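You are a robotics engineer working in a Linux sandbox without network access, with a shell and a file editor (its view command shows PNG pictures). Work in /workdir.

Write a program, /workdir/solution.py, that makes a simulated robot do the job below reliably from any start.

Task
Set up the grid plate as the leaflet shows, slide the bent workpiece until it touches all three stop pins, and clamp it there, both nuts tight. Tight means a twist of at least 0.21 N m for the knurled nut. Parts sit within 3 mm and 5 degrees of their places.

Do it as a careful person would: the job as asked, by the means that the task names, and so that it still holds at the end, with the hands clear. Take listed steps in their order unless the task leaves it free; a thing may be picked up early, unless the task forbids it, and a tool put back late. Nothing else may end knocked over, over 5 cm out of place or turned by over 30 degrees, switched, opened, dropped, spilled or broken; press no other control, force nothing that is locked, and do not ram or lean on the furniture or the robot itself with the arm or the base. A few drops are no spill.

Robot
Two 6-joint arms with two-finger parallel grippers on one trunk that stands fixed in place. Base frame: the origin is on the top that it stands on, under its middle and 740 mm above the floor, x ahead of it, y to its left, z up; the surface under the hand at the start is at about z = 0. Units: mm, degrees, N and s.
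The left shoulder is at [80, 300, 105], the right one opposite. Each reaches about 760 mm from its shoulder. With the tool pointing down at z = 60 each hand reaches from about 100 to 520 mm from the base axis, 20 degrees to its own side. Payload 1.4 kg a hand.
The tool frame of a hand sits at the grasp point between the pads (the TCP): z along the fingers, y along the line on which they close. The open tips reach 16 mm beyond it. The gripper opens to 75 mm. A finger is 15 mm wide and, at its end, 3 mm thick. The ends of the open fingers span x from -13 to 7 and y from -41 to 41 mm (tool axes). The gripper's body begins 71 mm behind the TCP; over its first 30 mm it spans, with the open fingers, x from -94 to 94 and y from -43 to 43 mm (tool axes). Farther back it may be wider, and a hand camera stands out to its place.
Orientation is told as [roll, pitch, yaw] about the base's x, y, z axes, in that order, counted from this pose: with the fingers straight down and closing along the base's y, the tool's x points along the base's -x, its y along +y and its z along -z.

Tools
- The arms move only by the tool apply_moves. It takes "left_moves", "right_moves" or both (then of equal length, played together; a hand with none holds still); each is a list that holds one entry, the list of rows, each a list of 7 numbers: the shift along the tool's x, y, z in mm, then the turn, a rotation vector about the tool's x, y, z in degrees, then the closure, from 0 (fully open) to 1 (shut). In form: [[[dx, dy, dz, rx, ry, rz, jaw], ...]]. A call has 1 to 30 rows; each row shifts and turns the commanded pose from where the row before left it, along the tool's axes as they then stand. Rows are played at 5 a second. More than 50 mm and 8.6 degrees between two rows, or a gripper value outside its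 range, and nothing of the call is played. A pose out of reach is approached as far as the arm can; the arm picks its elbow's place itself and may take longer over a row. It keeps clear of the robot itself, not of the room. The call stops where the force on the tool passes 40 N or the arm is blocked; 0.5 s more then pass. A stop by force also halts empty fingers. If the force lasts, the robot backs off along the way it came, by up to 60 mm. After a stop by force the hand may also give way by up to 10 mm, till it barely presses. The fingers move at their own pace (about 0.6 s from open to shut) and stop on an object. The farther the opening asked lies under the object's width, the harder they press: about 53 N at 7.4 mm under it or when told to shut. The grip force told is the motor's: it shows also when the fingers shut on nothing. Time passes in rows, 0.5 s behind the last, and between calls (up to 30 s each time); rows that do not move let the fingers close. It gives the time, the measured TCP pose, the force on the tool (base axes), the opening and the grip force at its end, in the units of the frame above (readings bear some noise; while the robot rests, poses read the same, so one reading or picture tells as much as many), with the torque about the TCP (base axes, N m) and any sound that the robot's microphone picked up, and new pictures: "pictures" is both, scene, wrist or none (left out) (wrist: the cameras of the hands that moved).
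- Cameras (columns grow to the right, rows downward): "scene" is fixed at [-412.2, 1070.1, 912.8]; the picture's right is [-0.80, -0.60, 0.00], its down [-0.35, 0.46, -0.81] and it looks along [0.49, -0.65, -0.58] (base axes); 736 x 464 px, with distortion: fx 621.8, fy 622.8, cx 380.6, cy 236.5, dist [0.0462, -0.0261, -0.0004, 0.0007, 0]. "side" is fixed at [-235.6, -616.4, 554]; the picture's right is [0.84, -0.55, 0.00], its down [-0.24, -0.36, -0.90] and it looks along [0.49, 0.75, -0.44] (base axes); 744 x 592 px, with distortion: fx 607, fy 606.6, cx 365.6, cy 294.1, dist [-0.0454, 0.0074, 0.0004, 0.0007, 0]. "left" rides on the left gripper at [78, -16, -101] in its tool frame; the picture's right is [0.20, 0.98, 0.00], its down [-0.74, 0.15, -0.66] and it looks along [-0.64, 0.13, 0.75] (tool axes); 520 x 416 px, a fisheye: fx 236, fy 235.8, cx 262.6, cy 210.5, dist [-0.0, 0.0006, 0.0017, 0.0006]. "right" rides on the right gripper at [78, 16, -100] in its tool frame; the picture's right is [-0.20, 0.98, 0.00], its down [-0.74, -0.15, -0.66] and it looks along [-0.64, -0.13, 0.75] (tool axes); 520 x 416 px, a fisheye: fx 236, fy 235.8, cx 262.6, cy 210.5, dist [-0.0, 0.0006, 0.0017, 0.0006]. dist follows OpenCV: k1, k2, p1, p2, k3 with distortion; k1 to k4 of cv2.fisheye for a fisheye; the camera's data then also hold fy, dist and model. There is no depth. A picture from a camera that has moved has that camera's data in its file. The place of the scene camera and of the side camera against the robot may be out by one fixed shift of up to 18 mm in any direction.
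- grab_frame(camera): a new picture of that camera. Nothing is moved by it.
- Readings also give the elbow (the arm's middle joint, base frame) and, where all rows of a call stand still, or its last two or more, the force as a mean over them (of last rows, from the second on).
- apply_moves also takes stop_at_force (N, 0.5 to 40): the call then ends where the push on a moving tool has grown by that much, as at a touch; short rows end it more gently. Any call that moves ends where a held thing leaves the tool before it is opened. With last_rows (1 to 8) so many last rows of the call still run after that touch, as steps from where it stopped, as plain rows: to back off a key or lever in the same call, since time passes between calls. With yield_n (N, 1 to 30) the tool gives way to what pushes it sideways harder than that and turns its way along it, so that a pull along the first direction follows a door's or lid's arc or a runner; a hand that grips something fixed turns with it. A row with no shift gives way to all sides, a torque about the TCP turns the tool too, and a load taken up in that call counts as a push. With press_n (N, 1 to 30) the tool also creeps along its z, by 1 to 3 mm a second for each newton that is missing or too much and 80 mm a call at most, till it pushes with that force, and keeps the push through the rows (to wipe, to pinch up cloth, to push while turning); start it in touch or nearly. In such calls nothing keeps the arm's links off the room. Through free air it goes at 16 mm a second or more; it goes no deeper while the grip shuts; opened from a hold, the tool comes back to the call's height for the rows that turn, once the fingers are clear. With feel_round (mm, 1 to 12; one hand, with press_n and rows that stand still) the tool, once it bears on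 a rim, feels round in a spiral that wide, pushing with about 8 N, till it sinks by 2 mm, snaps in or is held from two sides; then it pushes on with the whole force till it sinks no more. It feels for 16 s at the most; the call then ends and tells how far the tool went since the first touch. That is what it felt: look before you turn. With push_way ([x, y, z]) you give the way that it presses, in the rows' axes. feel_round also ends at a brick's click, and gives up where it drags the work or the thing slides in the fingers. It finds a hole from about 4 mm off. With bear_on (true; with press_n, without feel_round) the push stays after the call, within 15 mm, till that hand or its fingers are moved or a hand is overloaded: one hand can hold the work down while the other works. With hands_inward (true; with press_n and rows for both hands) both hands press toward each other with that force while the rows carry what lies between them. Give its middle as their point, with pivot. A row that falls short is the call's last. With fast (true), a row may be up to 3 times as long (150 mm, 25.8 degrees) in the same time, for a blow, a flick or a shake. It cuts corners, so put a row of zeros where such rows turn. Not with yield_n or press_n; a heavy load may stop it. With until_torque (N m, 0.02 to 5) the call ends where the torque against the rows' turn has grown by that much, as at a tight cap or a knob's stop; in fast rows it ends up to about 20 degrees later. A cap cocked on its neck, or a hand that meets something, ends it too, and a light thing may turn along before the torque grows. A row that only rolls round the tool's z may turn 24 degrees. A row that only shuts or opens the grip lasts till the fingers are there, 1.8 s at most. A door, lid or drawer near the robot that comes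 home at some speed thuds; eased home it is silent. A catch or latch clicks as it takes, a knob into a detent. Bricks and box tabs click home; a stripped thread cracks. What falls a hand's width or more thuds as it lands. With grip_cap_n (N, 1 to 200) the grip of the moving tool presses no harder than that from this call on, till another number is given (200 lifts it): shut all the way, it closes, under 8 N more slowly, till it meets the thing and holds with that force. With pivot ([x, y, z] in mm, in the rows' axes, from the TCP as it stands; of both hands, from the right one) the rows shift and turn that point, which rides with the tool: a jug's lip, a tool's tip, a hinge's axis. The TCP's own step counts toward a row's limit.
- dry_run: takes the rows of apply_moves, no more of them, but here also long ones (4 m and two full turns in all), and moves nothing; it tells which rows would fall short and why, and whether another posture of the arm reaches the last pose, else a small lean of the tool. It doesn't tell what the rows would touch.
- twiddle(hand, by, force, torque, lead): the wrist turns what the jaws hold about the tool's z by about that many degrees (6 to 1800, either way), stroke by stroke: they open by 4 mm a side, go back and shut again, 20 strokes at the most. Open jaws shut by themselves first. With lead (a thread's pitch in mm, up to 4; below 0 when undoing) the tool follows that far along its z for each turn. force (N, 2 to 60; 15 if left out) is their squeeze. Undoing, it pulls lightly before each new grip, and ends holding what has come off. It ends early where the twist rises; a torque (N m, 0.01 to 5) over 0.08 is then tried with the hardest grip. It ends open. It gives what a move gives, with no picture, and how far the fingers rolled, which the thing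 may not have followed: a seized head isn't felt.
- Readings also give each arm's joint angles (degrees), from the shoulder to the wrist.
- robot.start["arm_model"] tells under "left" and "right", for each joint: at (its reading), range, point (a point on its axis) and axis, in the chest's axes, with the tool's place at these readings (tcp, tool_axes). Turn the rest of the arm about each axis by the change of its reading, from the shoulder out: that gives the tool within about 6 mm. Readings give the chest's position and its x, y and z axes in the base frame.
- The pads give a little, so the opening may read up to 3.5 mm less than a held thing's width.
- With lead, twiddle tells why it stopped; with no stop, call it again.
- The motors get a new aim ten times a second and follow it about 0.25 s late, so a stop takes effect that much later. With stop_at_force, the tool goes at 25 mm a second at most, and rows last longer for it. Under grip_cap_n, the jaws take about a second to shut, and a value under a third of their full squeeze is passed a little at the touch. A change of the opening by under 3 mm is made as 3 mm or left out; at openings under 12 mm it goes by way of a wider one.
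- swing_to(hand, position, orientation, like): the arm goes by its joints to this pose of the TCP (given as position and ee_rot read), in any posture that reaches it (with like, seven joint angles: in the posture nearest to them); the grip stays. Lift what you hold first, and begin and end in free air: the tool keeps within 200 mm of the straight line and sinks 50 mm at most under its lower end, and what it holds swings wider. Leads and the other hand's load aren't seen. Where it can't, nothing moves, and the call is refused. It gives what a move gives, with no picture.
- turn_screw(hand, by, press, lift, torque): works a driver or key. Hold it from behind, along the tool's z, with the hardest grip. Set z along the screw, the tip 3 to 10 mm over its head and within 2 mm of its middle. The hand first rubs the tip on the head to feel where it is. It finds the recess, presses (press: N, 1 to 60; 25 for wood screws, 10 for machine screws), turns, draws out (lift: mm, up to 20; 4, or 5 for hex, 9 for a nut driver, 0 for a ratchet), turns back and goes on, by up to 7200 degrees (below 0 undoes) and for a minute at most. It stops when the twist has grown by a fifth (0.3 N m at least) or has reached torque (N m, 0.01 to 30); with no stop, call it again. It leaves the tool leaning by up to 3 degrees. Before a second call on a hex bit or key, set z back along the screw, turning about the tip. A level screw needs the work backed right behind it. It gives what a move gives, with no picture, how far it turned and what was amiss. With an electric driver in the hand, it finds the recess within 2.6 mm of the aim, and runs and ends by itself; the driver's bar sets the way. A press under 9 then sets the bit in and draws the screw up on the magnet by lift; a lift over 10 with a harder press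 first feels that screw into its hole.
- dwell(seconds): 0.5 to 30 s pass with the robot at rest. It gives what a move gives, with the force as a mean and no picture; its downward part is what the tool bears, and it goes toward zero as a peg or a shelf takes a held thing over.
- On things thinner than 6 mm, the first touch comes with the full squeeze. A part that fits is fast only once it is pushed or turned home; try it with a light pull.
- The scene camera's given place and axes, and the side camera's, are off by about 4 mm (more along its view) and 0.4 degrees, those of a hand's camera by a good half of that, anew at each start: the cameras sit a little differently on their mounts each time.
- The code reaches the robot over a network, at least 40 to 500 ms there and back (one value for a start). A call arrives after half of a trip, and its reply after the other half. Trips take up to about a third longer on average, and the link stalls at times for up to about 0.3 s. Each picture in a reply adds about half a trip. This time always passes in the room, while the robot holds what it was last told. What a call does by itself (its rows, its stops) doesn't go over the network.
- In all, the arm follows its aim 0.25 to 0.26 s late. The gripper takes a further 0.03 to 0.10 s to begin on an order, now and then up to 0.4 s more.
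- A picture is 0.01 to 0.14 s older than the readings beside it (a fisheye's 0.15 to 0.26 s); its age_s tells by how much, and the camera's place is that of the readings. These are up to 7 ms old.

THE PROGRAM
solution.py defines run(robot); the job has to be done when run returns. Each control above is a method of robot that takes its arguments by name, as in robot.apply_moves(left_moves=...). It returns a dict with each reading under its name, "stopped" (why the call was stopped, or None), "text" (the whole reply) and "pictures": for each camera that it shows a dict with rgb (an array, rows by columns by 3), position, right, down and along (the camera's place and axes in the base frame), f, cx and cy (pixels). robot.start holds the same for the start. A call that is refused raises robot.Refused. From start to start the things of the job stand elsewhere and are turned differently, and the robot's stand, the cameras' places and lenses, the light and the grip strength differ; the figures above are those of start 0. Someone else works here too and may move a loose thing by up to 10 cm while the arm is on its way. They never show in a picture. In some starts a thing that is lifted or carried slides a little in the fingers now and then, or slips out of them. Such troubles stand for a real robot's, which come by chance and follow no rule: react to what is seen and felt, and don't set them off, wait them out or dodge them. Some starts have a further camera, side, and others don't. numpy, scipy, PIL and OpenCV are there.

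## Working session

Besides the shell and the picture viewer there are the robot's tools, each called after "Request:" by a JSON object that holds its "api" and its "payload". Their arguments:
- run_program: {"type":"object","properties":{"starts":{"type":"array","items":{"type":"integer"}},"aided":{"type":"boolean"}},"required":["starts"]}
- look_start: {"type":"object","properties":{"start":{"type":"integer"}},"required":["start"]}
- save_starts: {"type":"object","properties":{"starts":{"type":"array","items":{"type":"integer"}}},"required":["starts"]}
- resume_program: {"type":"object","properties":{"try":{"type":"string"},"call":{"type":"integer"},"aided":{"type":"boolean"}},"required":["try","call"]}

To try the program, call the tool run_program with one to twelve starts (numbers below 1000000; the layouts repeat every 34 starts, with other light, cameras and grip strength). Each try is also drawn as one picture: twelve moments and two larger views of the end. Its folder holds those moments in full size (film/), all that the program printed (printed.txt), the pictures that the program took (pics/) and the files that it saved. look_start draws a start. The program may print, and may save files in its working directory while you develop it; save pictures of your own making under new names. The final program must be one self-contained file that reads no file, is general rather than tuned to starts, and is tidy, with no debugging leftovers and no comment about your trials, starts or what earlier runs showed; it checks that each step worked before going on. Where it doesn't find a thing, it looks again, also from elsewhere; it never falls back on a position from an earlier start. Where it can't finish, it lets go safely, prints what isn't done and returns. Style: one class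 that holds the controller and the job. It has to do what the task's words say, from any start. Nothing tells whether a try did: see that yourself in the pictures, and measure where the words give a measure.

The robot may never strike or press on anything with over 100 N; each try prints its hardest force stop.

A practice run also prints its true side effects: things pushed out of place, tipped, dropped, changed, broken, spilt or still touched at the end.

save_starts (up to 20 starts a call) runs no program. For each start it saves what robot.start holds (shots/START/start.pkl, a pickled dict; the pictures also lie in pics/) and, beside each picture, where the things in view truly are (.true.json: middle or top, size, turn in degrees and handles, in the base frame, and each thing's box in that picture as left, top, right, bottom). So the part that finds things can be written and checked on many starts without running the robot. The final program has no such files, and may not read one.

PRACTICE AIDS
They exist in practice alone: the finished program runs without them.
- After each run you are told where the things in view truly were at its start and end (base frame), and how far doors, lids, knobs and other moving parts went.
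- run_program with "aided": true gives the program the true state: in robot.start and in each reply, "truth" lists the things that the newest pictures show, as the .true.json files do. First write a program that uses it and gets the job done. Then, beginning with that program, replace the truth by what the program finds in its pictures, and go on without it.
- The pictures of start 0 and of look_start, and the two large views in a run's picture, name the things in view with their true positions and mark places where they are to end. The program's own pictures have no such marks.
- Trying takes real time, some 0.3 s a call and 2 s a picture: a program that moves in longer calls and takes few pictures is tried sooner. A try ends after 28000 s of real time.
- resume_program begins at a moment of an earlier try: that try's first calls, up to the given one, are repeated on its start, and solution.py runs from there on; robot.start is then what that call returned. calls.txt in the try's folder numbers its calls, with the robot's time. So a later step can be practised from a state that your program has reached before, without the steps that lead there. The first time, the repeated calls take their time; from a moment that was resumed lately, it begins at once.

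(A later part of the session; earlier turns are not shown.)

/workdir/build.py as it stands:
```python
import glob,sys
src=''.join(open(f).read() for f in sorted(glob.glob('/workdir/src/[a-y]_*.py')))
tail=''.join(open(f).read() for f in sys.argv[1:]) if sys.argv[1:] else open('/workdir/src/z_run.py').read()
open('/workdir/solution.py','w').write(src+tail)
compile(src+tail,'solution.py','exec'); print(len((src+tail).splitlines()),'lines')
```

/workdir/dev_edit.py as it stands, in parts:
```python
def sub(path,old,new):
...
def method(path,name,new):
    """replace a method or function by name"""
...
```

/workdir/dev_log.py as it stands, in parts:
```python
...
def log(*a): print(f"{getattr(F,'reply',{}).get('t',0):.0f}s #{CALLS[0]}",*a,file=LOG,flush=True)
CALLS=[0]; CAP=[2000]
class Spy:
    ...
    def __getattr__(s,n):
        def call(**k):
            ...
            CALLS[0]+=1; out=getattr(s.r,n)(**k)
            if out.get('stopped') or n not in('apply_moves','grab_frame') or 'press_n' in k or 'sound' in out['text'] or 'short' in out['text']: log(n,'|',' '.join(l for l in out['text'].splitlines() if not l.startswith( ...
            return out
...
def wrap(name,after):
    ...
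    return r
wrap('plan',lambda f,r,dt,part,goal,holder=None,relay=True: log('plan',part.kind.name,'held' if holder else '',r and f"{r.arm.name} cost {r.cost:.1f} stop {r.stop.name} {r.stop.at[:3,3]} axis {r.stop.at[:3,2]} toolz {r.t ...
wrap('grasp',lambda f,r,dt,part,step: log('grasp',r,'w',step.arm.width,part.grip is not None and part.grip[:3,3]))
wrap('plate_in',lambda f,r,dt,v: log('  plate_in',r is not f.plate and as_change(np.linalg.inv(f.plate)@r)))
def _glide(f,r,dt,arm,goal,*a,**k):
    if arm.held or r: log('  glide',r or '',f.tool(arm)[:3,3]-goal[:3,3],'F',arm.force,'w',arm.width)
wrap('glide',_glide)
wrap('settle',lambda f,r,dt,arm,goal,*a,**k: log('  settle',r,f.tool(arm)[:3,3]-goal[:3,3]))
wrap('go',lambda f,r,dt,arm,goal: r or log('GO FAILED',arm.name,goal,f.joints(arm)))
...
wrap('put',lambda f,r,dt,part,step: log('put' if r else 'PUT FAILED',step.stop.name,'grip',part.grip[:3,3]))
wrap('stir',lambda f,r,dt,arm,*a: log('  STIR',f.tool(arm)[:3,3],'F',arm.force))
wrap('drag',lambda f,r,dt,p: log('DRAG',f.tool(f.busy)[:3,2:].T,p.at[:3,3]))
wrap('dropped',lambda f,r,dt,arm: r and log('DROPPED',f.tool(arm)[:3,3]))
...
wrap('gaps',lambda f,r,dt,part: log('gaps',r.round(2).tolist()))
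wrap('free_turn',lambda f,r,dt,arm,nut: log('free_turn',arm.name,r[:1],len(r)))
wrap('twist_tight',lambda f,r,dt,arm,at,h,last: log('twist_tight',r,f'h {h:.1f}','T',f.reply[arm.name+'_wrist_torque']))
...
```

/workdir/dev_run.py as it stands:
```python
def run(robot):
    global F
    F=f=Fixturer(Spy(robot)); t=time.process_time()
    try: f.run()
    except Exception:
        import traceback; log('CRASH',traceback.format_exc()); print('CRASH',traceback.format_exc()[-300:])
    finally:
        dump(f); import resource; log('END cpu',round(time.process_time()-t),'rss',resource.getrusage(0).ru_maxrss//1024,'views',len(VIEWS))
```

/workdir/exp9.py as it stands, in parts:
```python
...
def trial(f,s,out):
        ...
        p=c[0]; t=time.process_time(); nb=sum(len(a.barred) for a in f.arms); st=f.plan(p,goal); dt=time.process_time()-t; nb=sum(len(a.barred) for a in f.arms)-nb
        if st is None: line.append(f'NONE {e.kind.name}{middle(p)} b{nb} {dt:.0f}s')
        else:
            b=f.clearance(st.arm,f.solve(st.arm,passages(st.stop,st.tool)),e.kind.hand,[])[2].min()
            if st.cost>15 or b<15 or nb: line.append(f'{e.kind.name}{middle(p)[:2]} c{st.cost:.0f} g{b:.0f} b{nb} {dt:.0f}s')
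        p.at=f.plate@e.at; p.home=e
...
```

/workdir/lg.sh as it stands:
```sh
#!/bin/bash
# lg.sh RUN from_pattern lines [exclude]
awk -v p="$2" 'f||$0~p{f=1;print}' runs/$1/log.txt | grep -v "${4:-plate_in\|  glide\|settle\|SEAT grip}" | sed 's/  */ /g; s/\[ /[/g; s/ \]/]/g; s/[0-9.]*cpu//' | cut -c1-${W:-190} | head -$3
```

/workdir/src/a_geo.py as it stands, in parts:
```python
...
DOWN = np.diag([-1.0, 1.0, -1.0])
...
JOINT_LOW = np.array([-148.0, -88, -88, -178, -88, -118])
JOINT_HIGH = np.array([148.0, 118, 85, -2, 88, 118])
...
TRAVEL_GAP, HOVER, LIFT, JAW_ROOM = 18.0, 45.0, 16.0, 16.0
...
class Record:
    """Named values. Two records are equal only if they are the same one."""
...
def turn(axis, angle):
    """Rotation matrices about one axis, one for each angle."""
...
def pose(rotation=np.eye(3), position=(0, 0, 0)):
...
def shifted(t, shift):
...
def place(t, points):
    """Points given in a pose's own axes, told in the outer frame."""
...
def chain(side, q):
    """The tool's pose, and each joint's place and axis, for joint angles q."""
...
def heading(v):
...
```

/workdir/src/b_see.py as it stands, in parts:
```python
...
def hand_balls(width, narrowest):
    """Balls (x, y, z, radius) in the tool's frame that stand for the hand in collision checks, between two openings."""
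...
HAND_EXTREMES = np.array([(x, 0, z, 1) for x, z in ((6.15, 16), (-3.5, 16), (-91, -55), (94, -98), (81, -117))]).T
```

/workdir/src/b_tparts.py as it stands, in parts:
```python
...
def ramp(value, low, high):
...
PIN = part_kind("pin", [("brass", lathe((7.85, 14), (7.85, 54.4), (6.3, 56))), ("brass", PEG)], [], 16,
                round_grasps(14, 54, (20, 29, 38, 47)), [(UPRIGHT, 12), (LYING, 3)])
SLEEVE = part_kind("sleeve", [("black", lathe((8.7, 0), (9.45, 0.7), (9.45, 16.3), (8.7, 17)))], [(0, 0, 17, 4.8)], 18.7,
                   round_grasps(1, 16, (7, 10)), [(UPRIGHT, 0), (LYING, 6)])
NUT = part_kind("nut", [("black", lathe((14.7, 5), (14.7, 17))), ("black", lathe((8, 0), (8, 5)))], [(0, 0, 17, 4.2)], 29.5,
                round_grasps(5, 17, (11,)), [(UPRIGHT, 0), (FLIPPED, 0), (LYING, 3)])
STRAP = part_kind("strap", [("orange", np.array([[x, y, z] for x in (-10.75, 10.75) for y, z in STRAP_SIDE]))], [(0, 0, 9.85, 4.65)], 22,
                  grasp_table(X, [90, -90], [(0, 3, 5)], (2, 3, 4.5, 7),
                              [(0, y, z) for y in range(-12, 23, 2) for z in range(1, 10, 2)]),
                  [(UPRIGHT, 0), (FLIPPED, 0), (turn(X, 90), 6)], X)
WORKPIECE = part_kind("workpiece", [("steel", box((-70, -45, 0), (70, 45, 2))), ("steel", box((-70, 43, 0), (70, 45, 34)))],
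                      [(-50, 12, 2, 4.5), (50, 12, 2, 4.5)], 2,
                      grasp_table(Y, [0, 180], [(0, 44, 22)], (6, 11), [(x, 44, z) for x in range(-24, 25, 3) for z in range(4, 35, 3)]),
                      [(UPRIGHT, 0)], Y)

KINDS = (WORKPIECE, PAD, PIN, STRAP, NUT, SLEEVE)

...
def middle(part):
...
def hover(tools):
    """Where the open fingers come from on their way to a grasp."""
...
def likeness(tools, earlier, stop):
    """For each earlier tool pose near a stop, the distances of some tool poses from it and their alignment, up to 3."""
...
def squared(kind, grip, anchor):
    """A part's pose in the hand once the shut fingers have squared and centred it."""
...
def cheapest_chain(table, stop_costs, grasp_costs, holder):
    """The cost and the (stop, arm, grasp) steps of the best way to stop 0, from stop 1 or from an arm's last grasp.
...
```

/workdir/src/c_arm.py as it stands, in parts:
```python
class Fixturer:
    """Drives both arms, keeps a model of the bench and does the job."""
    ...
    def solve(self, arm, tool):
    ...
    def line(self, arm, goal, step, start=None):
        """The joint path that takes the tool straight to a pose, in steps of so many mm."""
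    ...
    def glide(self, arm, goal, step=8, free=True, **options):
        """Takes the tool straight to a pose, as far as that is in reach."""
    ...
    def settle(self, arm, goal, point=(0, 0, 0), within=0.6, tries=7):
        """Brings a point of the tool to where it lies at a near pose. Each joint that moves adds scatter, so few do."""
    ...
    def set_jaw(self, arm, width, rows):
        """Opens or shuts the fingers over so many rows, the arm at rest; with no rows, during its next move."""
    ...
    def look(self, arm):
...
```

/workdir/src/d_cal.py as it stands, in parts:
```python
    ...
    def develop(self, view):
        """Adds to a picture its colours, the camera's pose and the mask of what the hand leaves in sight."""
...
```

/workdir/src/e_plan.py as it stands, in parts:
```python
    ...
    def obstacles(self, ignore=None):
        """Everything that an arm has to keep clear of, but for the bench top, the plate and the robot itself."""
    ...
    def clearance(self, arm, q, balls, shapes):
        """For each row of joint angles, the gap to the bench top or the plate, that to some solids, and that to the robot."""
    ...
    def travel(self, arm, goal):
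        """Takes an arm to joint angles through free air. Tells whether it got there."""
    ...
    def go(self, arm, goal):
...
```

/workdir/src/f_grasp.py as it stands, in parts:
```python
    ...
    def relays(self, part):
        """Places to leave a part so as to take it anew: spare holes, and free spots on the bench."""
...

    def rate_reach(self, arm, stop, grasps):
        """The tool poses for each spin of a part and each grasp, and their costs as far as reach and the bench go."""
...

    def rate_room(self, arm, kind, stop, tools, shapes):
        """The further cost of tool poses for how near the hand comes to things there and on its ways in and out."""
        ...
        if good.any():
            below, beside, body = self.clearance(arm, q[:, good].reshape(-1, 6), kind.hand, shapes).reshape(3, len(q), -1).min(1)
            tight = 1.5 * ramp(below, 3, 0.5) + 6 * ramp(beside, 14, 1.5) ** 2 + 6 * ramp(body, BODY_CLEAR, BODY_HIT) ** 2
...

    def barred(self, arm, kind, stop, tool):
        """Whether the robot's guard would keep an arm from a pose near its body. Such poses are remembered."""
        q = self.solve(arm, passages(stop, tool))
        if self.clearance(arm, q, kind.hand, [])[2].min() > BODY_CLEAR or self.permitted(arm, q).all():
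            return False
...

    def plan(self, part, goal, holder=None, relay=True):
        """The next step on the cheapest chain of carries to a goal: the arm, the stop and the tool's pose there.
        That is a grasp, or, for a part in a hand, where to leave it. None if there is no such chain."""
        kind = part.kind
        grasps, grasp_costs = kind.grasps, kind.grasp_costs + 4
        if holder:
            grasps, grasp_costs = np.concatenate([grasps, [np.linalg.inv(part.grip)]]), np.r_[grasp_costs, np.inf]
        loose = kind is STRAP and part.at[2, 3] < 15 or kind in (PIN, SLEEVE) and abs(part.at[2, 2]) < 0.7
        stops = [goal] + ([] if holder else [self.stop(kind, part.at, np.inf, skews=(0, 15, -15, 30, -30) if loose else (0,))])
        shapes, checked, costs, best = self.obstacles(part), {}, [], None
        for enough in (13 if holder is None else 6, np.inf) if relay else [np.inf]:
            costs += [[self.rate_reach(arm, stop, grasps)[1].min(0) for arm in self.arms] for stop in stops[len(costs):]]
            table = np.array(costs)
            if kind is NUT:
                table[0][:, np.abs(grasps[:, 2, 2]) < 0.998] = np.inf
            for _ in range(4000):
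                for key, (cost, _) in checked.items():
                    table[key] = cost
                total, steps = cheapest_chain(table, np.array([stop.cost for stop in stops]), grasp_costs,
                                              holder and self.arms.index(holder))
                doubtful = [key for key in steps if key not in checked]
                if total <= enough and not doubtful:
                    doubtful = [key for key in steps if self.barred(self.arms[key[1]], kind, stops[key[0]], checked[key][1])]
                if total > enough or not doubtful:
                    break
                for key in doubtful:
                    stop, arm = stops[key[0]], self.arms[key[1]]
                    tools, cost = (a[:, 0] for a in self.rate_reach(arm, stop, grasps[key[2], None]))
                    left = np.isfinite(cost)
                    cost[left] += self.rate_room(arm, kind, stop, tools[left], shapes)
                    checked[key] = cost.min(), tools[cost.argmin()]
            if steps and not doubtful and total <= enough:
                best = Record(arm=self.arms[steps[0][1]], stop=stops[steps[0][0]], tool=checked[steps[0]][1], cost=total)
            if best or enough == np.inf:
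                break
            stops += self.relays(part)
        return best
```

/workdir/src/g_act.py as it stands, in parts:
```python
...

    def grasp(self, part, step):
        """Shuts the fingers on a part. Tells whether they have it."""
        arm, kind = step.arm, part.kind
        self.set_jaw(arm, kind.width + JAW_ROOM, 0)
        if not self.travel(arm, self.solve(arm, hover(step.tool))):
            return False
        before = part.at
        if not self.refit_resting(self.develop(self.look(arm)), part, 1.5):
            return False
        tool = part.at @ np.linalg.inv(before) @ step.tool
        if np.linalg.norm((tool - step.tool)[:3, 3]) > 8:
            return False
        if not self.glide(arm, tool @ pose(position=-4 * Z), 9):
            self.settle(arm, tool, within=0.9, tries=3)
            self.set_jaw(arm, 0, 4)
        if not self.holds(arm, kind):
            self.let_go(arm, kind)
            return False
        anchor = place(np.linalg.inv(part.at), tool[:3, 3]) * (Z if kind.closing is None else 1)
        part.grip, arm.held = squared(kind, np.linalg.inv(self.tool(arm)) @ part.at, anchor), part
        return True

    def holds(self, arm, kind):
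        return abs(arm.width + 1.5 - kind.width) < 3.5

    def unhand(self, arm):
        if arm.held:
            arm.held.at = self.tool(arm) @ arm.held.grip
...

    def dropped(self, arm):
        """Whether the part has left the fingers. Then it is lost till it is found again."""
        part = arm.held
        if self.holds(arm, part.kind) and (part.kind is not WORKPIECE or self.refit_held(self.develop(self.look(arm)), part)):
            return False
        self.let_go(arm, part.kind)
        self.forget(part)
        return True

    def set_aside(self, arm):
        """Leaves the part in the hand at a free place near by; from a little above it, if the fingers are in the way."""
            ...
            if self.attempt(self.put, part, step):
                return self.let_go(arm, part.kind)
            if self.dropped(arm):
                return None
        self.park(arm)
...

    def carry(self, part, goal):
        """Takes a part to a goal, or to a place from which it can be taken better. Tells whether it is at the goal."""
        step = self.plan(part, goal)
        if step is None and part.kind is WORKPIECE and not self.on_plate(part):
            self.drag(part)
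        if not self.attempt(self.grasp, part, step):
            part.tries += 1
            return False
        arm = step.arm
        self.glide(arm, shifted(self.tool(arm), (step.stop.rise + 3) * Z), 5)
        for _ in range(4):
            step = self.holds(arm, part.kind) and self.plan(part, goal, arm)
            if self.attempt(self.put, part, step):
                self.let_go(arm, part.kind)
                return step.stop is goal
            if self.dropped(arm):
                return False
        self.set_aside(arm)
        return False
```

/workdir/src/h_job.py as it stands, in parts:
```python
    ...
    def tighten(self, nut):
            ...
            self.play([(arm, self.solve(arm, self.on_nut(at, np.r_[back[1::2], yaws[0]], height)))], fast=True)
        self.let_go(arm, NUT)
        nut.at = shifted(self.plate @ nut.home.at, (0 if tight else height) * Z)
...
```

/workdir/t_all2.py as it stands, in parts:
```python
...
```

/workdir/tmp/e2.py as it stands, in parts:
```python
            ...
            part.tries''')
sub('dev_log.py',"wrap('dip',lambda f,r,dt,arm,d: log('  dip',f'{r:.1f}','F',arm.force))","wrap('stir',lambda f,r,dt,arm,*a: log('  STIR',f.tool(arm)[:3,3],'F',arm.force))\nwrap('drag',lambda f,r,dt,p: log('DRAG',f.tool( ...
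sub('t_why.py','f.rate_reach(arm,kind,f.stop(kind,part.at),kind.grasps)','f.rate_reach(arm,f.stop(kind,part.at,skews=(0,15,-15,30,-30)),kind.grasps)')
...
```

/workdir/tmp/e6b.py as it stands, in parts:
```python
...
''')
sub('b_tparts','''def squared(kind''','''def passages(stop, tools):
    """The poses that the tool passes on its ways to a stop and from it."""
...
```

```bash
cd /workdir && cat > tmp/e7.py <<'EOF'
from dev_edit import *
method('f_grasp','rate_reach','''
    def rate_reach(self, arm, stop, tools):
        """The cost of tool poses at a stop, as far as the arm's reach, the bench and earlier failures go."""
        cost = np.full(tools.shape[:-2], np.inf, np.float32)
        likely = (tools[..., 2, 2] < -0.42) & (np.abs(tools[..., 2, 1]) < 0.45)
        likely[likely] = (tools[likely][:, 2] @ HAND_EXTREMES).min(1) > 0.5
        tools = tools[likely]
        q = self.solve(arm, tools)
        read = q - arm.errors[:6]
        spare = np.minimum(np.minimum(read - JOINT_LOW, JOINT_HIGH - read).min(1), q[:, 2] + 62)
        lean = np.degrees(np.arcsin(np.abs(tools[:, 2, :2])))
        rated = (2 * ramp(spare, 14, 3) + (lean[:, 0] / 40) ** 2 + lean[:, 1] / 8 + np.abs(q[:, 4]) / 90
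                 + np.abs(q[:, 5]) / 200 + ramp(q[:, 2], 0, -60))
        for distance, alignment in likeness(tools, arm.failures, stop):
            rated += 4 * ramp(distance, 36, 18) * ramp(alignment, 2.4, 2.9)
        for distance, alignment in likeness(tools, arm.barred, stop):
            rated[(distance < 8) & (alignment > 2.95)] = np.inf
        cost[likely] = np.where(spare > 3, rated, np.inf)
        return cost
''')
sub('f_grasp','def rate_room(self, arm, kind, stop, tools, shapes):','def rate_room(self, arm, hand, stop, tools, shapes):')
sub('f_grasp','reshape(-1, 6), kind.hand, shapes)','reshape(-1, 6), hand, shapes)')
sub('f_grasp','def barred(self, arm, kind, stop, tool):','def barred(self, arm, hand, stop, tool):')
sub('f_grasp','self.clearance(arm, q, kind.hand, [])','self.clearance(arm, q, hand, [])')
method('f_grasp','plan','''
    def plan(self, part, goal, holder=None, relay=True):
        """The next step on the cheapest chain of carries to a goal: the arm, the stop and the tool's pose there.
        That is a grasp, or, for a part in a hand, where to leave it. None if there is no such chain."""
        kind = part.kind
        grasps, grasp_costs = kind.grasps, kind.grasp_costs + 4
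        if holder:
            grasps, grasp_costs = np.concatenate([grasps, [np.linalg.inv(part.grip)]]), np.r_[grasp_costs, np.inf]
        loose = kind is STRAP and part.at[2, 3] < 15 or kind in (PIN, SLEEVE) and abs(part.at[2, 2]) < 0.7
        stops = [goal] + ([] if holder else [self.stop(kind, part.at, np.inf, skews=(0, 15, -15, 30, -30) if loose else (0,))])
        shapes, checked, costs, refusals = self.obstacles(part), {}, [], 0

        def rough_costs(arm, stop, grasps):
            return self.rate_reach(arm, stop, stop.poses[:, None] @ grasps) + stop.skew_costs[:, None]

        def best_spin(stop, arm, grasp):
            tools, cost = stop.poses @ grasp, rough_costs(arm, stop, grasp[None])[:, 0]
            left = np.isfinite(cost)
            cost[left] += self.rate_room(arm, kind.hand, stop, tools[left], shapes)
            return cost.min(), tools[cost.argmin()]

        for enough in (13 if holder is None else 6, 40) if relay else [40]:
            stops += self.relays(part) if costs else []
            costs += [[rough_costs(arm, stop, grasps).min(0) for arm in self.arms] for stop in stops[len(costs):]]
            table = np.array(costs)
            if kind is NUT:
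                table[0][:, np.abs(grasps[:, 2, 2]) < 0.998] = np.inf
            while refusals < 50 and len(checked) < 5000:
                for key, (cost, _) in checked.items():
                    table[key] = cost
                total, steps = cheapest_chain(table, np.array([stop.cost for stop in stops]), grasp_costs,
                                              holder and self.arms.index(holder))
                if total > enough:
                    break
                doubtful = [key for key in steps if key not in checked]
                if not doubtful:
                    doubtful = [key for key in steps if self.barred(self.arms[key[1]], kind.hand, stops[key[0]], checked[key][1])]
                    refusals += len(doubtful)
                if not doubtful:
                    stop, arm, _ = steps[0]
                    return Record(arm=self.arms[arm], stop=stops[stop], tool=checked[steps[0]][1], width=None, cost=total)
                for stop, arm, grasp in doubtful:
                    checked[stop, arm, grasp] = best_spin(stops[stop], self.arms[arm], grasps[grasp])
        return None

    def plan_pinch(self, part):
        """A step that takes a part anyhow, with the width that it has that way, if it allows no proper grasp. Or None."""
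        stop, shapes, steps = self.stop(part.kind, part.at), self.obstacles(part), []
        corners, slopes = place(part.at, part.kind.corners), np.abs(PINCHES[:, 2, 1])
        widths = 2 * np.abs((corners - middle(part)) @ PINCHES[:, :, 1].T).max(0)
        tools = pose(PINCHES, middle(part)) @ pose(position=(-1, 0, -13))
        lowest = (tools[:, 2] @ HAND_EXTREMES).min(1) - slopes * (widths / 2 + 12)
        tools = shifted(tools, np.outer(np.maximum(1.5 - lowest, 0), Z))
        bites = corners[:, 2].max() - tools[:, 2] @ [1, 0, 16, 1] - slopes * widths / 2
        for width in range(14, 60, 5):
            fitting, hand = (np.abs(widths - width - 2.5) <= 2.5) & (bites > 1.5), hand_balls(width + JAW_ROOM, width)
            for arm in self.arms:
                costs = self.rate_reach(arm, stop, tools[fitting]) + 8 / bites[fitting] + width / 30
                left = np.isfinite(costs)
                costs[left] += self.rate_room(arm, hand, stop, tools[fitting][left], shapes)
                steps += [Record(arm=arm, stop=stop, tool=tool, width=width, cost=cost, hand=hand)
                          for tool, cost in zip(tools[fitting], costs) if np.isfinite(cost)]
        steps.sort(key=lambda step: step.cost)
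        return next((step for step in steps[:120] if not self.barred(step.arm, step.hand, stop, step.tool)), None)
''')
sub('b_tparts','''KINDS = (''','''PINCHES = (turn(Z, np.arange(0, 360, 10))[:, None, None] @ turn(X, np.arange(-24, 25, 12))[:, None]
           @ turn(Y, np.arange(-62, 41, 6)) @ DOWN).reshape(-1, 3, 3)
KINDS = (''')
method('g_act','grasp','''
    def grasp(self, part, step):
        """Shuts the fingers on a part. Tells whether they have it."""
        arm, kind = step.arm, part.kind
        self.set_jaw(arm, (step.width or kind.width) + JAW_ROOM, 0)
        if not self.travel(arm, self.solve(arm, hover(step.tool))):
            return False
        before = part.at
        if not self.refit_resting(self.develop(self.look(arm)), part, 1.5):
            return False
        tool = part.at @ np.linalg.inv(before) @ step.tool
        if np.linalg.norm((tool - step.tool)[:3, 3]) > 8:
            return False
        if self.glide(arm, tool @ pose(position=-4 * Z), 9):
            self.glide(arm, hover(self.tool(arm)), 8)
            return False
        self.settle(arm, tool, within=0.9, tries=3)
        self.set_jaw(arm, 0, 4)
        if not self.holds(arm, kind) and (arm.width < 4 or kind is WORKPIECE):
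            self.let_go(arm, step.width or kind.width)
            return False
        part.grip, arm.held = np.linalg.inv(self.tool(arm)) @ part.at, part
        if self.holds(arm, kind) and step.width is None:
            anchor = place(np.linalg.inv(part.at), tool[:3, 3]) * (Z if kind.closing is None else 1)
            part.grip = squared(kind, part.grip, anchor)
        return True
''')
method('g_act','holds','''
    def holds(self, arm, kind):
        """Whether the fingers stand as they do with a part squarely between them."""
        return abs(arm.width + 1.2 - kind.width) < 2.6
''')
method('g_act','let_go','''
    def let_go(self, arm, width=0):
        """Opens the fingers beyond a width, or beyond where they stand, and backs away."""
        self.unhand(arm)
        self.set_jaw(arm, max(width, arm.width + 1) + JAW_ROOM - 4, 3)
        self.glide(arm, hover(self.tool(arm)), 8)
''')
method('g_act','dropped','''
    def dropped(self, arm):
        """Whether the part has left the fingers. Then it is lost till it is found again."""
        part = arm.held
        if arm.width > 4 or part.kind is WORKPIECE and self.refit_held(self.develop(self.look(arm)), part):
            return False
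        self.let_go(arm)
        self.forget(part)
        return True
''')
sub('g_act','''                return self.let_go(arm, part.kind)
            if self.dropped''','''                return self.let_go(arm)
            if self.dropped''')
sub('g_act','''        return self.let_go(arm, part.kind)

''','''        return self.let_go(arm)

''')
method('g_act','carry','''
    def carry(self, part, goal):
        """Takes a part to a goal, or to a place from which it can be taken better. Tells whether it is at the goal."""
        take = self.plan(part, goal) or self.plan_pinch(part)
        if take is None and not self.on_plate(part):
            self.drag(part)
        if not self.attempt(self.grasp, part, take):
            part.tries += 1
            return False
        arm = take.arm
        self.glide(arm, shifted(self.tool(arm), (take.stop.rise + 3) * Z), 5)
        for _ in range(4):
            step = take.width is None and self.holds(arm, part.kind) and self.plan(part, goal, arm)
            if self.attempt(self.put, part, step):
                self.let_go(arm)
                return step.stop is goal
            if self.dropped(arm):
                return False
        self.set_aside(arm)
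        return False
''')
sub('h_job','self.let_go(arm, NUT)','self.let_go(arm, NUT.width)')
sub('dev_log.py',"""wrap('stir',lambda f,r,dt,arm,*a: log('  STIR',f.tool(arm)[:3,3],'F',arm.force))
""","""wrap('plan_pinch',lambda f,r,dt,part: log('PINCH',part.kind.name,r and f"{r.arm.name} cost {r.cost:.1f} w {r.width} toolz {r.tool[:3,2]} y {r.tool[:3,1]} q {f.solve(r.arm,r.tool).round()}",f'{dt:.1f}cpu'))
wrap('set_aside',lambda f,r,dt,arm: log('ASIDE',f.tool(arm)[:3,3]))
PECK=[]
_seat=Fixturer.seat
def seat(f,arm,part,tool,depth):
    PECK.append([]); r=_seat(f,arm,part,tool,depth); P=np.array(PECK.pop()); ax=turn(Z,heading(tool[:3,3]-(tool@arm.mount)[:3,3]))
    tip=lambda t:(place(t,part.grip[:3,3])-place(tool,part.grip[:3,3]))@ax
    log('SEAT' if r else 'SEAT FAILED',part.kind.name,len(P)//2,f'lean {np.degrees(np.arccos(-tool[2,2])):.0f}',' '.join(f'({tip(a)[0]:.1f},{tip(a)[1]:.1f}>{tip(b)[2]-depth:.1f})' for a,b in zip(P[0::2],P[1::2]))); return r
Fixturer.seat=seat
""")
sub('dev_log.py',"""    if arm.held or r: log(""","""    if PECK and a[:1]==(3,) and len(PECK[-1])%2: PECK[-1].append(f.tool(arm))
    if arm.held or r: log(""")
sub('dev_log.py',"""wrap('settle',lambda f,r,dt,arm,goal,*a,**k: log('  settle',r,f.tool(arm)[:3,3]-goal[:3,3]))""","""wrap('settle',lambda f,r,dt,arm,goal,*a,**k: (PECK and PECK[-1].append(f.tool(arm)),log('  settle',r,f.tool(arm)[:3,3]-goal[:3,3])))""")
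sub('dev_log.py',"lambda f,r,dt,arm,nut: log('free_turn'","lambda f,r,dt,arm,nut,ask: log('free_turn'")
sub('dev_log.py',"n not in('apply_moves','grab_frame') or 'press_n' in k or 'sound' in out['text'] or 'short' in out['text']:","n not in('apply_moves','grab_frame','dry_run') or 'sound' in out['text'] or n!='dry_run' and 'short' in out['text']:")
sub('dev_log.py',"""q {f.solve(r.arm,r.tool).round()}",f'{dt:.1f}cpu'))
wrap('grasp'""","""q {f.solve(r.arm,r.tool).round()} skew {np.degrees(np.arcsin(min(1,abs(r.tool[:3,1]@r.stop.at[:3,2 if part.kind.closing is None else 1 if part.kind is STRAP else 0])))):.0f}",'barred',[len(a.barred) for a in f.arms],f'{dt:.1f}cpu'))
wrap('grasp'""")
sub('exp9.py',"""if st is None: line.append(f'NONE {e.kind.name}{middle(p)} b{nb} {dt:.0f}s')""","""if st is None:
            t=time.process_time(); n0=sum(len(a.barred) for a in f.arms); st=f.plan_pinch(p)
            line.append(f'NONE {e.kind.name}{middle(p)} b{nb} {dt:.0f}s pinch '+(f"{st.arm.name} c{st.cost:.0f} w{st.width}" if st else 'NONE')+f" b{sum(len(a.barred) for a in f.arms)-n0} {time.process_time()-t:.0f}s")""")
sub('exp9.py',"if st.cost>15 or b<15 or nb:","if st.cost>22 or nb>30:")
EOF
PYTHONPATH=. python tmp/e7.py && python build.py && python lint.py | grep -v "unused local"; python t_all2.py 2 11 26; grep -n "def drag" -A24 src/g_act.py | head -5
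```

```text
2047 lines
2047 lines; longest 147
2 NONE workpiece[ 736 -181  1] b0 0s pinch NONE b0 0s; NONE strap[ 670 -333  5] b0 1s pinch right c5 w24 b0 0s
11 NONE sleeve[ 735 -387  9] b0 0s pinch right c7 w19 b0 0s; NONE strap[ 664 -272  5] b0 0s pinch right c6 w59 b0 0s; NONE strap[ 621 -344  5] b0 0s pinch right c4 w24 b0 0s
26 
260:    def drag(self, piece):
261-        """Draws the workpiece toward an arm under its shut fingertips, for when its flange is out of reach."""
262-        arm = min(self.arms, key=lambda arm: abs(piece.at[1, 3] - 300 * arm.side))
263-        shapes, balls = self.obstacles(piece), hand_balls(0, 0)
264-        toward = heading([60, 300 * arm.side, 0] - piece.at[:3, 3])
```

```bash
cd /workdir && sed -i 's/if take is None and not self.on_plate(part):/if take is None and part.kind is WORKPIECE and not self.on_plate(part):/' src/g_act.py && sed -i 's/CAP=\[2000\]/CAP=[2300]/' dev_log.py && python build.py dev_log.py dev_run.py
```

```text
2118 lines
```

Request:
{"api": "run_program", "payload": {"starts": [2,1,25,6,13,20]}}

```text
start 2: the program ran to its end; ended at 539 s after 218 calls; force stops 1, the hardest at 40 N; side effects: none; picture: runs/022_start2/film.png
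truly, at the start (base frame, mm): rest pad middle [91.0, 30.0, 15.0], turned 2.0 degrees; rest pad middle [279.0, 14.0, 15.0], turned -154.0 degrees; rest pad middle [267.0, 255.0, 15.0], turned -79.0 degrees; stop pin middle [205.0, -184.0, 28.0], turned -173.0 degrees; stop pin middle [474.0, -18.0, 28.0], turned 93.0 degrees; stop pin middle [157.0, -109.0, 28.0], turned 118.0 degrees; bent steel workpiece middle [736.0, -181.0, 17.0], turned 62.0 degrees; spacer sleeve middle [259.0, -308.0, 9.0], turned -112.0 degrees; clamp strap middle [670.0, -333.0, 5.0], turned -66.0 degrees; spacer sleeve middle [422.0, -559.0, 9.0], turned -65.0 degrees; clamp strap middle [553.0, -431.0, 5.0], turned -30.0 degrees; knurled nut middle [302.0, -343.0, 9.0], turned -72.0 degrees; knurled nut middle [672.0, -470.0, 9.0], turned 40.0 degrees; rubber mallet middle [325.0, 424.0, 29.0], turned -37.0 degrees; leaflet middle [597.0, 107.0, 133.0], turned -39.0 degrees
truly, at the end (base frame, mm): rest pad middle [403.0, -177.0, 23.0], turned -42.0 degrees; rest pad middle [346.0, -177.0, 23.0], turned 89.0 degrees; rest pad middle [347.0, -120.0, 23.0], turned 131.0 degrees; stop pin middle [374.0, -92.0, 36.0], turned 174.0 degrees; stop pin middle [318.0, -92.0, 36.0], turned 167.0 degrees; stop pin middle [432.0, -148.0, 36.0], turned 72.0 degrees; bent steel workpiece middle [739.0, -181.0, 17.0], turned 63.0 degrees; spacer sleeve middle [259.0, -308.0, 9.0], turned -112.0 degrees; clamp strap middle [670.0, -333.0, 5.0], turned -66.0 degrees; spacer sleeve middle [422.0, -559.0, 9.0], turned -65.0 degrees; clamp strap middle [553.0, -431.0, 5.0], turned -30.0 degrees; knurled nut middle [302.0, -343.0, 9.0], turned -72.0 degrees; knurled nut middle [672.0, -470.0, 9.0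], turned 40.0 degrees; rubber mallet middle [325.0, 424.0, 29.0], turned -37.0 degrees
Not done: no loose workpiece was found. Not in place: workpiece at D3, sleeve at C1, sleeve at E1, strap at C1, strap at E1, nut at C1, nut at E1. The workpiece is not clamped.

start 1: the program ran to its end; ended at 843 s after 462 calls; force stops 0; side effects: none; picture: runs/022_start1/film.png
truly, at the start (base frame, mm): rest pad middle [343.0, 701.0, 15.0], turned -95.0 degrees; rest pad middle [333.0, 452.0, 15.0], turned -34.0 degrees; rest pad middle [123.0, 479.0, 15.0], turned 110.0 degrees; stop pin middle [183.0, 704.0, 28.0], turned -130.0 degrees; stop pin middle [438.0, 615.0, 28.0], turned -137.0 degrees; stop pin middle [152.0, 315.0, 28.0], turned -48.0 degrees; bent steel workpiece middle [487.0, 9.0, 17.0], turned 8.0 degrees; spacer sleeve middle [462.0, 317.0, 9.0], turned -136.0 degrees; clamp strap middle [284.0, -36.0, 5.0], turned -7.0 degrees; spacer sleeve middle [63.0, -78.0, 9.0], turned -88.0 degrees; clamp strap middle [320.0, -200.0, 5.0], turned -161.0 degrees; knurled nut middle [36.0, 102.0, 9.0], turned -74.0 degrees; knurled nut middle [141.0, 236.0, 9.0], turned 104.0 degrees; leaflet middle [605.0, 321.0, 133.0], turned -93.0 degrees; parts bin middle [640.0, -220.0, 63.0], turned -87.0 degrees
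truly, at the end (base frame, mm): rest pad middle [310.0, 240.0, 23.0], turned -174.0 degrees; rest pad middle [270.0, 280.0, 23.0], turned 99.0 degrees; rest pad middle [310.0, 320.0, 23.0], turned 36.0 degrees; stop pin middle [350.0, 240.0, 36.0], turned 147.0 degrees; stop pin middle [310.0, 360.0, 36.0], turned -122.0 degrees; stop pin middle [350.0, 320.0, 36.0], turned -17.0 degrees; bent steel workpiece middle [263.0, 242.0, 65.0], turned -98.0 degrees; spacer sleeve middle [462.0, 317.0, 9.0], turned -136.0 degrees; clamp strap middle [284.0, -36.0, 5.0], turned -7.0 degrees; spacer sleeve middle [63.0, -78.0, 9.0], turned -88.0 degrees; clamp strap middle [320.0, -200.0, 5.0], turned -161.0 degrees; knurled nut middle [36.0, 102.0, 9.0], turned -74.0 degrees; knurled nut middle [141.0, 236.0, 9.0], turned 104.0 degrees
Not done: the workpiece could not be put at D3. Not in place: workpiece at D3, sleeve at C1, sleeve at E1, strap at C1, strap at E1, nut at C1, nut at E1. The workpiece is not clamped.

start 25: the program ran to its end; ended at 1247 s after 559 calls; force stops 0; side effects: none; picture: runs/022_start25/film.png
truly, at the start (base frame, mm): rest pad middle [137.0, -1.0, 15.0], turned -142.0 degrees; rest pad middle [133.0, 89.0, 15.0], turned 98.0 degrees; rest pad middle [458.0, -63.0, 15.0], turned 85.0 degrees; stop pin middle [306.0, -45.0, 16.0], turned 8.0 degrees; stop pin middle [347.0, 196.0, 28.0], turned -162.0 degrees; stop pin middle [503.0, -151.0, 28.0], turned -141.0 degrees; bent steel workpiece middle [413.0, -487.0, 17.0], turned 54.0 degrees; spacer sleeve middle [172.0, -663.0, 9.0], turned 111.0 degrees; clamp strap middle [372.0, -643.0, 5.0], turned -139.0 degrees; spacer sleeve middle [487.0, -324.0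, 9.0], turned -83.0 degrees; clamp strap middle [303.0, -657.0, 5.0], turned 24.0 degrees; knurled nut middle [249.0, -412.0, 9.0], turned 30.0 degrees; knurled nut middle [173.0, -516.0, 9.0], turned 71.0 degrees; leaflet middle [643.0, -277.0, 133.0], turned -92.0 degrees; rubber mallet middle [680.0, 220.0, 29.0], turned -82.0 degrees
truly, at the end (base frame, mm): rest pad middle [310.0, -180.0, 23.0], turned 173.0 degrees; rest pad middle [310.0, -260.0, 23.0], turned 24.0 degrees; rest pad middle [270.0, -220.0, 23.0], turned 70.0 degrees; stop pin middle [351.0, -180.0, 36.0], turned -161.0 degrees; stop pin middle [310.0, -140.0, 36.0], turned 152.0 degrees; stop pin middle [351.0, -260.0, 36.0], turned -141.0 degrees; bent steel workpiece middle [298.0, -218.0, 54.0], turned -90.0 degrees; spacer sleeve middle [230.0, -180.0, 31.0], turned -161.0 degrees; clamp strap middle [246.0, -181.0, 44.0], turned -90.0 degrees; spacer sleeve middle [230.0, -260.0, 31.0], turned 174.0 degrees; clamp strap middle [247.0, -261.0, 44.0], turned -90.0 degrees; knurled nut middle [230.0, -180.0, 58.0], turned 36.0 degrees; knurled nut middle [230.0, -260.0, 58.0], turned 22.0 degrees
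The workpiece is clamped against its three pins and both nuts are tight.

start 6: the program ran to its end; ended at 1405 s after 608 calls; force stops 0; side effects: none; picture: runs/022_start6/film.png
truly, at the start (base frame, mm): rest pad middle [268.0, 399.0, 15.0], turned -157.0 degrees; rest pad middle [222.0, 498.0, 15.0], turned -153.0 degrees; rest pad middle [467.0, 266.0, 15.0], turned 44.0 degrees; stop pin middle [441.0, 550.0, 28.0], turned 18.0 degrees; stop pin middle [402.0, 507.0, 28.0], turned 121.0 degrees; stop pin middle [313.0, 412.0, 28.0], turned -51.0 degrees; bent steel workpiece middle [339.0, -48.0, 17.0], turned 36.0 degrees; spacer sleeve middle [154.0, 115.0, 9.0], turned 16.0 degrees; clamp strap middle [160.0, 200.0, 5.0], turned -135.0 degrees; spacer sleeve middle [449.0, 96.0, 9.0], turned -156.0 degrees; clamp strap middle [67.0, -123.0, 5.0], turned 117.0 degrees; knurled nut middle [159.0, -90.0, 9.0], turned 72.0 degrees; knurled nut middle [338.0, -197.0, 9.0], turned -166.0 degrees; leaflet middle [631.0, 228.0, 133.0], turned -82.0 degrees; parts bin middle [640.0, -270.0, 63.0], turned -87.0 degrees; rubber mallet middle [680.0, 670.0, 29.0], turned -82.0 degrees
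truly, at the end (base frame, mm): rest pad middle [270.0, 230.0, 23.0], turned 19.0 degrees; rest pad middle [310.0, 270.0, 23.0], turned 162.0 degrees; rest pad middle [310.0, 190.0, 23.0], turned 29.0 degrees; stop pin middle [350.0, 270.0, 36.0], turned -12.0 degrees; stop pin middle [350.0, 190.0, 36.0], turned 105.0 degrees; stop pin middle [310.0, 311.0, 36.0], turned -62.0 degrees; bent steel workpiece middle [297.0, 233.0, 54.0], turned -90.0 degrees; spacer sleeve middle [230.0, 190.0, 31.0], turned 76.0 degrees; clamp strap middle [246.0, 189.0, 44.0], turned -91.0 degrees; spacer sleeve middle [230.0, 270.0, 31.0], turned 129.0 degrees; clamp strap middle [247.0, 269.0, 44.0], turned -90.0 degrees; knurled nut middle [230.0, 190.0, 58.0], turned 129.0 degrees; knurled nut middle [230.0, 270.0, 58.0], turned -87.0 degrees
The workpiece is clamped against its three pins and both nuts are tight.

start 13: the program ran to its end; ended at 1624 s after 878 calls; force stops 1, the hardest at 40 N; side effects: none; picture: runs/022_start13/film.png
truly, at the start (base frame, mm): rest pad middle [113.0, 572.0, 15.0], turned 152.0 degrees; rest pad middle [249.0, 610.0, 15.0], turned 154.0 degrees; rest pad middle [134.0, 160.0, 15.0], turned 82.0 degrees; stop pin middle [424.0, 499.0, 28.0], turned -104.0 degrees; stop pin middle [152.0, 307.0, 28.0], turned -172.0 degrees; stop pin middle [344.0, 368.0, 28.0], turned 20.0 degrees; bent steel workpiece middle [448.0, -72.0, 17.0], turned -1.0 degrees; spacer sleeve middle [130.0, 232.0, 9.0], turned -126.0 degrees; clamp strap middle [445.0, 39.0, 5.0], turned 15.0 degrees; spacer sleeve middle [321.0, -19.0, 9.0], turned 141.0 degrees; clamp strap middle [400.0, -281.0, 5.0], turned 55.0 degrees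; knurled nut middle [321.0, -127.0, 9.0], turned -180.0 degrees; knurled nut middle [451.0, -168.0, 9.0], turned 56.0 degrees; leaflet middle [617.0, 216.0, 133.0], turned -89.0 degrees; parts bin middle [640.0, -320.0, 63.0], turned -87.0 degrees; rubber mallet middle [680.0, 620.0, 29.0], turned -82.0 degrees
truly, at the end (base frame, mm): rest pad middle [270.0, 180.0, 23.0], turned 47.0 degrees; rest pad middle [310.0, 140.0, 23.0], turned 65.0 degrees; rest pad middle [310.0, 220.0, 23.0], turned 67.0 degrees; stop pin middle [351.0, 140.0, 36.0], turned 103.0 degrees; stop pin middle [351.0, 220.0, 36.0], turned 82.0 degrees; stop pin middle [310.0, 261.0, 36.0], turned -11.0 degrees; bent steel workpiece middle [298.0, 183.0, 54.0], turned -90.0 degrees; spacer sleeve middle [229.0, 140.0, 31.0], turned 4.0 degrees; clamp strap middle [247.0, 140.0, 44.0], turned -89.0 degrees; spacer sleeve middle [230.0, 220.0, 31.0], turned 80.0 degrees; clamp strap middle [247.0, 220.0, 44.0], turned -90.0 degrees; knurled nut middle [230.0, 220.0, 58.0], turned -99.0 degrees; knurled nut middle [230.0, 140.0, 58.0], turned 179.0 degrees
The workpiece is clamped against its three pins and both nuts are tight.

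start 20: the program ran to its end; ended at 744 s after 622 calls; force stops 1, the hardest at 40 N; side effects: none; picture: runs/022_start20/film.png
truly, at the start (base frame, mm): rest pad middle [140.0, 253.0, 15.0], turned -98.0 degrees; rest pad middle [401.0, 533.0, 15.0], turned 76.0 degrees; rest pad middle [135.0, 334.0, 15.0], turned 82.0 degrees; stop pin middle [293.0, 300.0, 8.0], turned -131.0 degrees; stop pin middle [427.0, 183.0, 28.0], turned -161.0 degrees; stop pin middle [217.0, 373.0, 28.0], turned 97.0 degrees; bent steel workpiece middle [400.0, -125.0, 17.0], turned -87.0 degrees; spacer sleeve middle [110.0, 207.0, 9.0], turned -175.0 degrees; clamp strap middle [254.0, -98.0, 5.0], turned 26.0 degrees; spacer sleeve middle [239.0, -254.0, 9.0], turned -53.0 degrees; clamp strap middle [350.0, -242.0, 5.0], turned -137.0 degrees; knurled nut middle [142.0, 57.0, 9.0], turned 53.0 degrees; knurled nut middle [131.0, -231.0, 9.0], turned -51.0 degrees; leaflet middle [605.0, 134.0, 133.0], turned -87.0 degrees; parts bin middle [640.0, -370.0, 63.0], turned -87.0 degrees; rubber mallet middle [680.0, 570.0, 29.0], turned -82.0 degrees
truly, at the end (base frame, mm): rest pad middle [310.0, 170.0, 23.0], turned -53.0 degrees; rest pad middle [310.0, 90.0, 23.0], turned 2.0 degrees; rest pad middle [270.0, 130.0, 23.0], turned -24.0 degrees; stop pin middle [310.0, 210.0, 36.0], turned 34.0 degrees; stop pin middle [350.0, 90.0, 36.0], turned -168.0 degrees; stop pin middle [350.0, 170.0, 36.0], turned 34.0 degrees; bent steel workpiece middle [365.0, 6.0, 39.0], turned -41.0 degrees; spacer sleeve middle [110.0, 207.0, 9.0], turned -175.0 degrees; clamp strap middle [254.0, -98.0, 5.0], turned 26.0 degrees; spacer sleeve middle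 [239.0, -254.0, 9.0], turned -53.0 degrees; clamp strap middle [350.0, -242.0, 5.0], turned -137.0 degrees; knurled nut middle [142.0, 57.0, 9.0], turned 53.0 degrees; knurled nut middle [131.0, -231.0, 9.0], turned -51.0 degrees
Not done: the workpiece does not touch all three pins. Not in place: sleeve at C1, sleeve at E1, strap at C1, strap at E1, nut at C1, nut at E1. The workpiece is not clamped.
```

```bash
cd /workdir; W=210 ./lg.sh 022_start1 "installed pin E4" 60 "plate_in\|settle"
```

```text
532s #327 === installed pin E4
536s #329 identify [60] workpiece 0.42 [489.7 3.6 2.1] t1 y15 | workpiece 0.42 [471.5 -4.2 33.1] t23 y92 
544s #331 identify [60, 61] workpiece 0.50 [486.9 5.3 1.4] t0 y13 | workpiece 0.33 [494.2 15. 1.3] t0 y59 
544s #331 plan workpiece left cost 6.4 stop None [486.9 5.3 0.4] axis [0. -0. 1.] toolz [0.2 0.1 -1.] q [-31. 51. -36. -25. 10. 42.] skew 0 barred [53, 0] 
548s #333 fit v62 workpiece q=0.96 [1.2 -2.3 -0.6 -0.7 -0.1 -3.1 0.] at [488.1 3. 0.8]
554s #337 grasp True w 1.8 [6.2 -44. 27.7]
556s #338 glide [-2.9 2.3 -8.7] F [-6.7 4. -4.4] w 1.8
556s #338 plan workpiece held left cost 0.8 stop D3 [287.3 274.1 37.] axis [0. 0. 1.] toolz [0. -0.3 -1.] q [-4. 3. 25. -29. -16. -86.] skew 0 barred [53, 0] 
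561s #340 fit v63 workpiece q=0.93 [-0.5 0.4 0.4 0.4 -0.1 -0.3 -0.1] at [287. 272.6 93.9]
565s #343 glide [4. -1.4 0.7] F [-3. -2. -1.5] w 1.8
567s #344 glide [4.2 -0.2 2.7] F [1.6 -0.1 1.4] w 1.8
567s #344 put D3 grip [5.5 -43.9 27.8]
570s #347 fit v64 workpiece q=0.85 [3. -0.7 -2.5 -1.1 -0.7 0.1 0.] at [290.5 273.8 36.]
570s #347 fit v64 workpiece q=0.99 [4. 0. -0.9 -0.1 0.1 -0.3 0.1] at [291.6 274.5 37.7]
570s #347 offset 64 [0. 4. -0.9 -0.1 -0.1 -0.3]
574s #349 fit v65 workpiece q=0.97 [4.4 1.3 -0.4 -0.2 0.3 -0.2 0.] at [291.6 275.9 38.1]
574s #349 offset 65 [-1.3 4.4 -0.4 -0.3 -0.2 -0.2]
578s #351 fit v66 workpiece q=0.60 [2.3 1.4 1.6 -2.4 -1.2 -2. 0.1] at [289.4 275.6 40.2]
578s #351 fit v66 workpiece q=0.97 [3.9 1.7 -0.8 -0.6 -0.4 -0.3 -0.1] at [291. 275.9 37.8]
578s #351 offset 66 [-1.7 3.9 -0.8 0.4 -0.6 -0.3]
578s #351 SITS FAILED workpiece
581s #353 identify [67] workpiece 0.64 [329.2 240.2 24.1] t1 y-91 | workpiece 0.51 [337. 247.5 26.] t2 y-0 
581s #353 plan workpiece left cost 12.2 stop None [329.2 240.2 23.1] axis [0. 0. 1.] toolz [-0. -0.4 -0.9] q [-5. 13. 17. -31. -23. -85.] skew 0 barred [53, 0] 
589s #355 fit v68 workpiece q=0.51 [1.5 0.3 2.3 0.7 0.5 0.7 -0.1] at [330.7 240.6 26.4]
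589s #355 fit v68 workpiece q=0.48 [1.6 -0.9 3.1 -0.7 -0.2 1.3 0.1] at [330.8 239.3 27.2]
589s #355 fit v68 workpiece q=0.49 [-1.1 0.4 14.9 -3. 0.7 -0.3 0.2] at [328.2 240.7 39.]
589s #355 grasp False w 17.8 False
591s #357 identify [69] workpiece 0.59 [339.8 228.4 24.4] t1 y-179 | workpiece 0.54 [316.5 231.9 38.5] t0 y-90 
595s #359 identify [69, 70] workpiece 0.49 [358. 260.5 3.] t2 y-0 | workpiece 0.47 [339.8 228.4 24.4] t1 y-179 
595s #359 plan workpiece None barred [53, 0] 
595s #359 PINCH workpiece None 
600s #361 identify [71] workpiece 0.59 [394.2 220.2 1.6] t0 y90 | workpiece 0.52 [343.1 228.2 23.4] t0 y-180 
605s #362 GO FAILED left [-27.2 -6.2 42.7 -54.2 44.6 64.5] [-27.1 -7. 41. -56.9 49.2 63.2]
607s #364 identify [71, 72] workpiece 0.44 [394.2 220.2 1.6] t0 y90 | workpiece 0.43 [343.1 228.2 23.4] t0 y-180 
607s #364 plan workpiece None barred [53, 0] 
607s #364 PINCH workpiece None 
612s #365 GO FAILED left [-10.7 20.8 5.4 -37. 2.1 10.5] [-10.1 21.9 9.1 -34.5 -0.4 10.8]
614s #367 identify [73] workpiece 0.45 [346.2 252.7 23.3] t0 y1 | workpiece 0.36 [366. 252.2 24.] t1 y91 
618s #369 identify [73, 74] workpiece 0.42 [367.8 276.8 24.5] t1 y92 | workpiece 0.38 [344.7 284.5 23.5] t1 y-0 
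618s #369 plan workpiece left cost 5.9 stop None [367.8 276.8 23.5] axis [-0. -0. 1.] toolz [0. 0. -1.] q [4. 2. 30. -32. 1. 87.] skew 0 barred [53, 0] 
626s #371 fit v75 workpiece q=0.56 [-0.2 0.5 0.1 0.2 0.2 -0.8 0.2] at [367.5 277.3 24.7]
626s #371 fit v75 workpiece q=0.57 [-1. -0.8 1.7 0.2 0.2 -0.9 0.3] at [366.8 276. 26.3]
626s #371 fit v75 workpiece q=0.51 [-2.1 -1.5 4.3 -0.1 -0.2 -1. 0.2] at [365.7 275.3 28.8]
632s #376 grasp True w 0.0 [-2.8 -44. 33.7]
635s #377 glide [-5.6 2.2 -9.9] F [-0.7 1.8 -2.9] w 0.0
635s #377 plan workpiece held left cost 0.4 stop D3 [287.3 274.1 37.] axis [0. 0. 1.] toolz [-0. 0. -1.] q [-13. 5. 23. -27. 1. -76.] skew 0 barred [53, 0] 
643s #380 fit v76 workpiece q=0.36 [-1.2 -0.2 -0.4 0.6 1. 0.7 -0.1] at [283.6 272.9 97.2]
643s #380 fit v76 workpiece q=0.47 [0.1 0.7 0.3 -3.1 1.6 -0.5 -0.1] at [286.8 273.8 93.6]
643s #380 fit v76 workpiece q=0.52 [2.6 -2.1 2.4 5.5 1. 5.4 -0.1] at [279.3 280.4 98.7]
643s #380 fit v76 workpiece q=0.42 [2. 0.2 -0.3 0.4 -0.5 -0.8 -0.] at [284.2 282.6 97.6]
643s #380 fit v76 workpiece q=0.41 [2.2 -0.6 -0.8 2.2 -2.6 0.6 -0.] at [282.5 282.8 99.4]
643s #380 fit v76 workpiece q=0.53 [2.5 -2.2 2. 5.9 -13.7 4.6 -0.] at [279.3 280.4 98.8]
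643s #380 fit v76 workpiece q=0.37 [1.9 0.2 -0. 0.1 -0.6 -0.4 -0.] at [284.5 265.9 98.2]
643s #380 fit v76 workpiece q=0.50 [1.5 -0.1 -1. 2.7 2.1 3.3 -0.1] at [282.3 269.7 100.9]
643s #380 fit v76 workpiece q=0.54 [-1.5 0.1 -3.7 5. 7.9 2.3 -0.1] at [281.6 268.8 104.6]
643s #380 fit v76 workpiece q=0.42 [-0.2 -0.3 1.6 0.7 -1.3 0.9 0.1] at [283.9 289.5 98.4]
643s #380 fit v76 workpiece q=0.45 [-0.2 -0.2 0.8 0.7 -1.3 1.4 0.1] at [284.1 289.9 99.3]
643s #380 fit v76 workpiece q=0.37 [3.6 -1.2 3.2 -0.8 -1.2 -4.4 0.1] at [282.5 289.3 95.8]
643s #380 fit v76 workpiece q=0.39 [-0.1 -0.3 0.2 0.5 0.4 0.3 0.1] at [283.7 257.3 101.6]
643s #380 fit v76 workpiece q=0.40 [-1.1 -0.3 0.4 1.5 0.3 2.8 0.] at [282.5 258.2 102.4]
```

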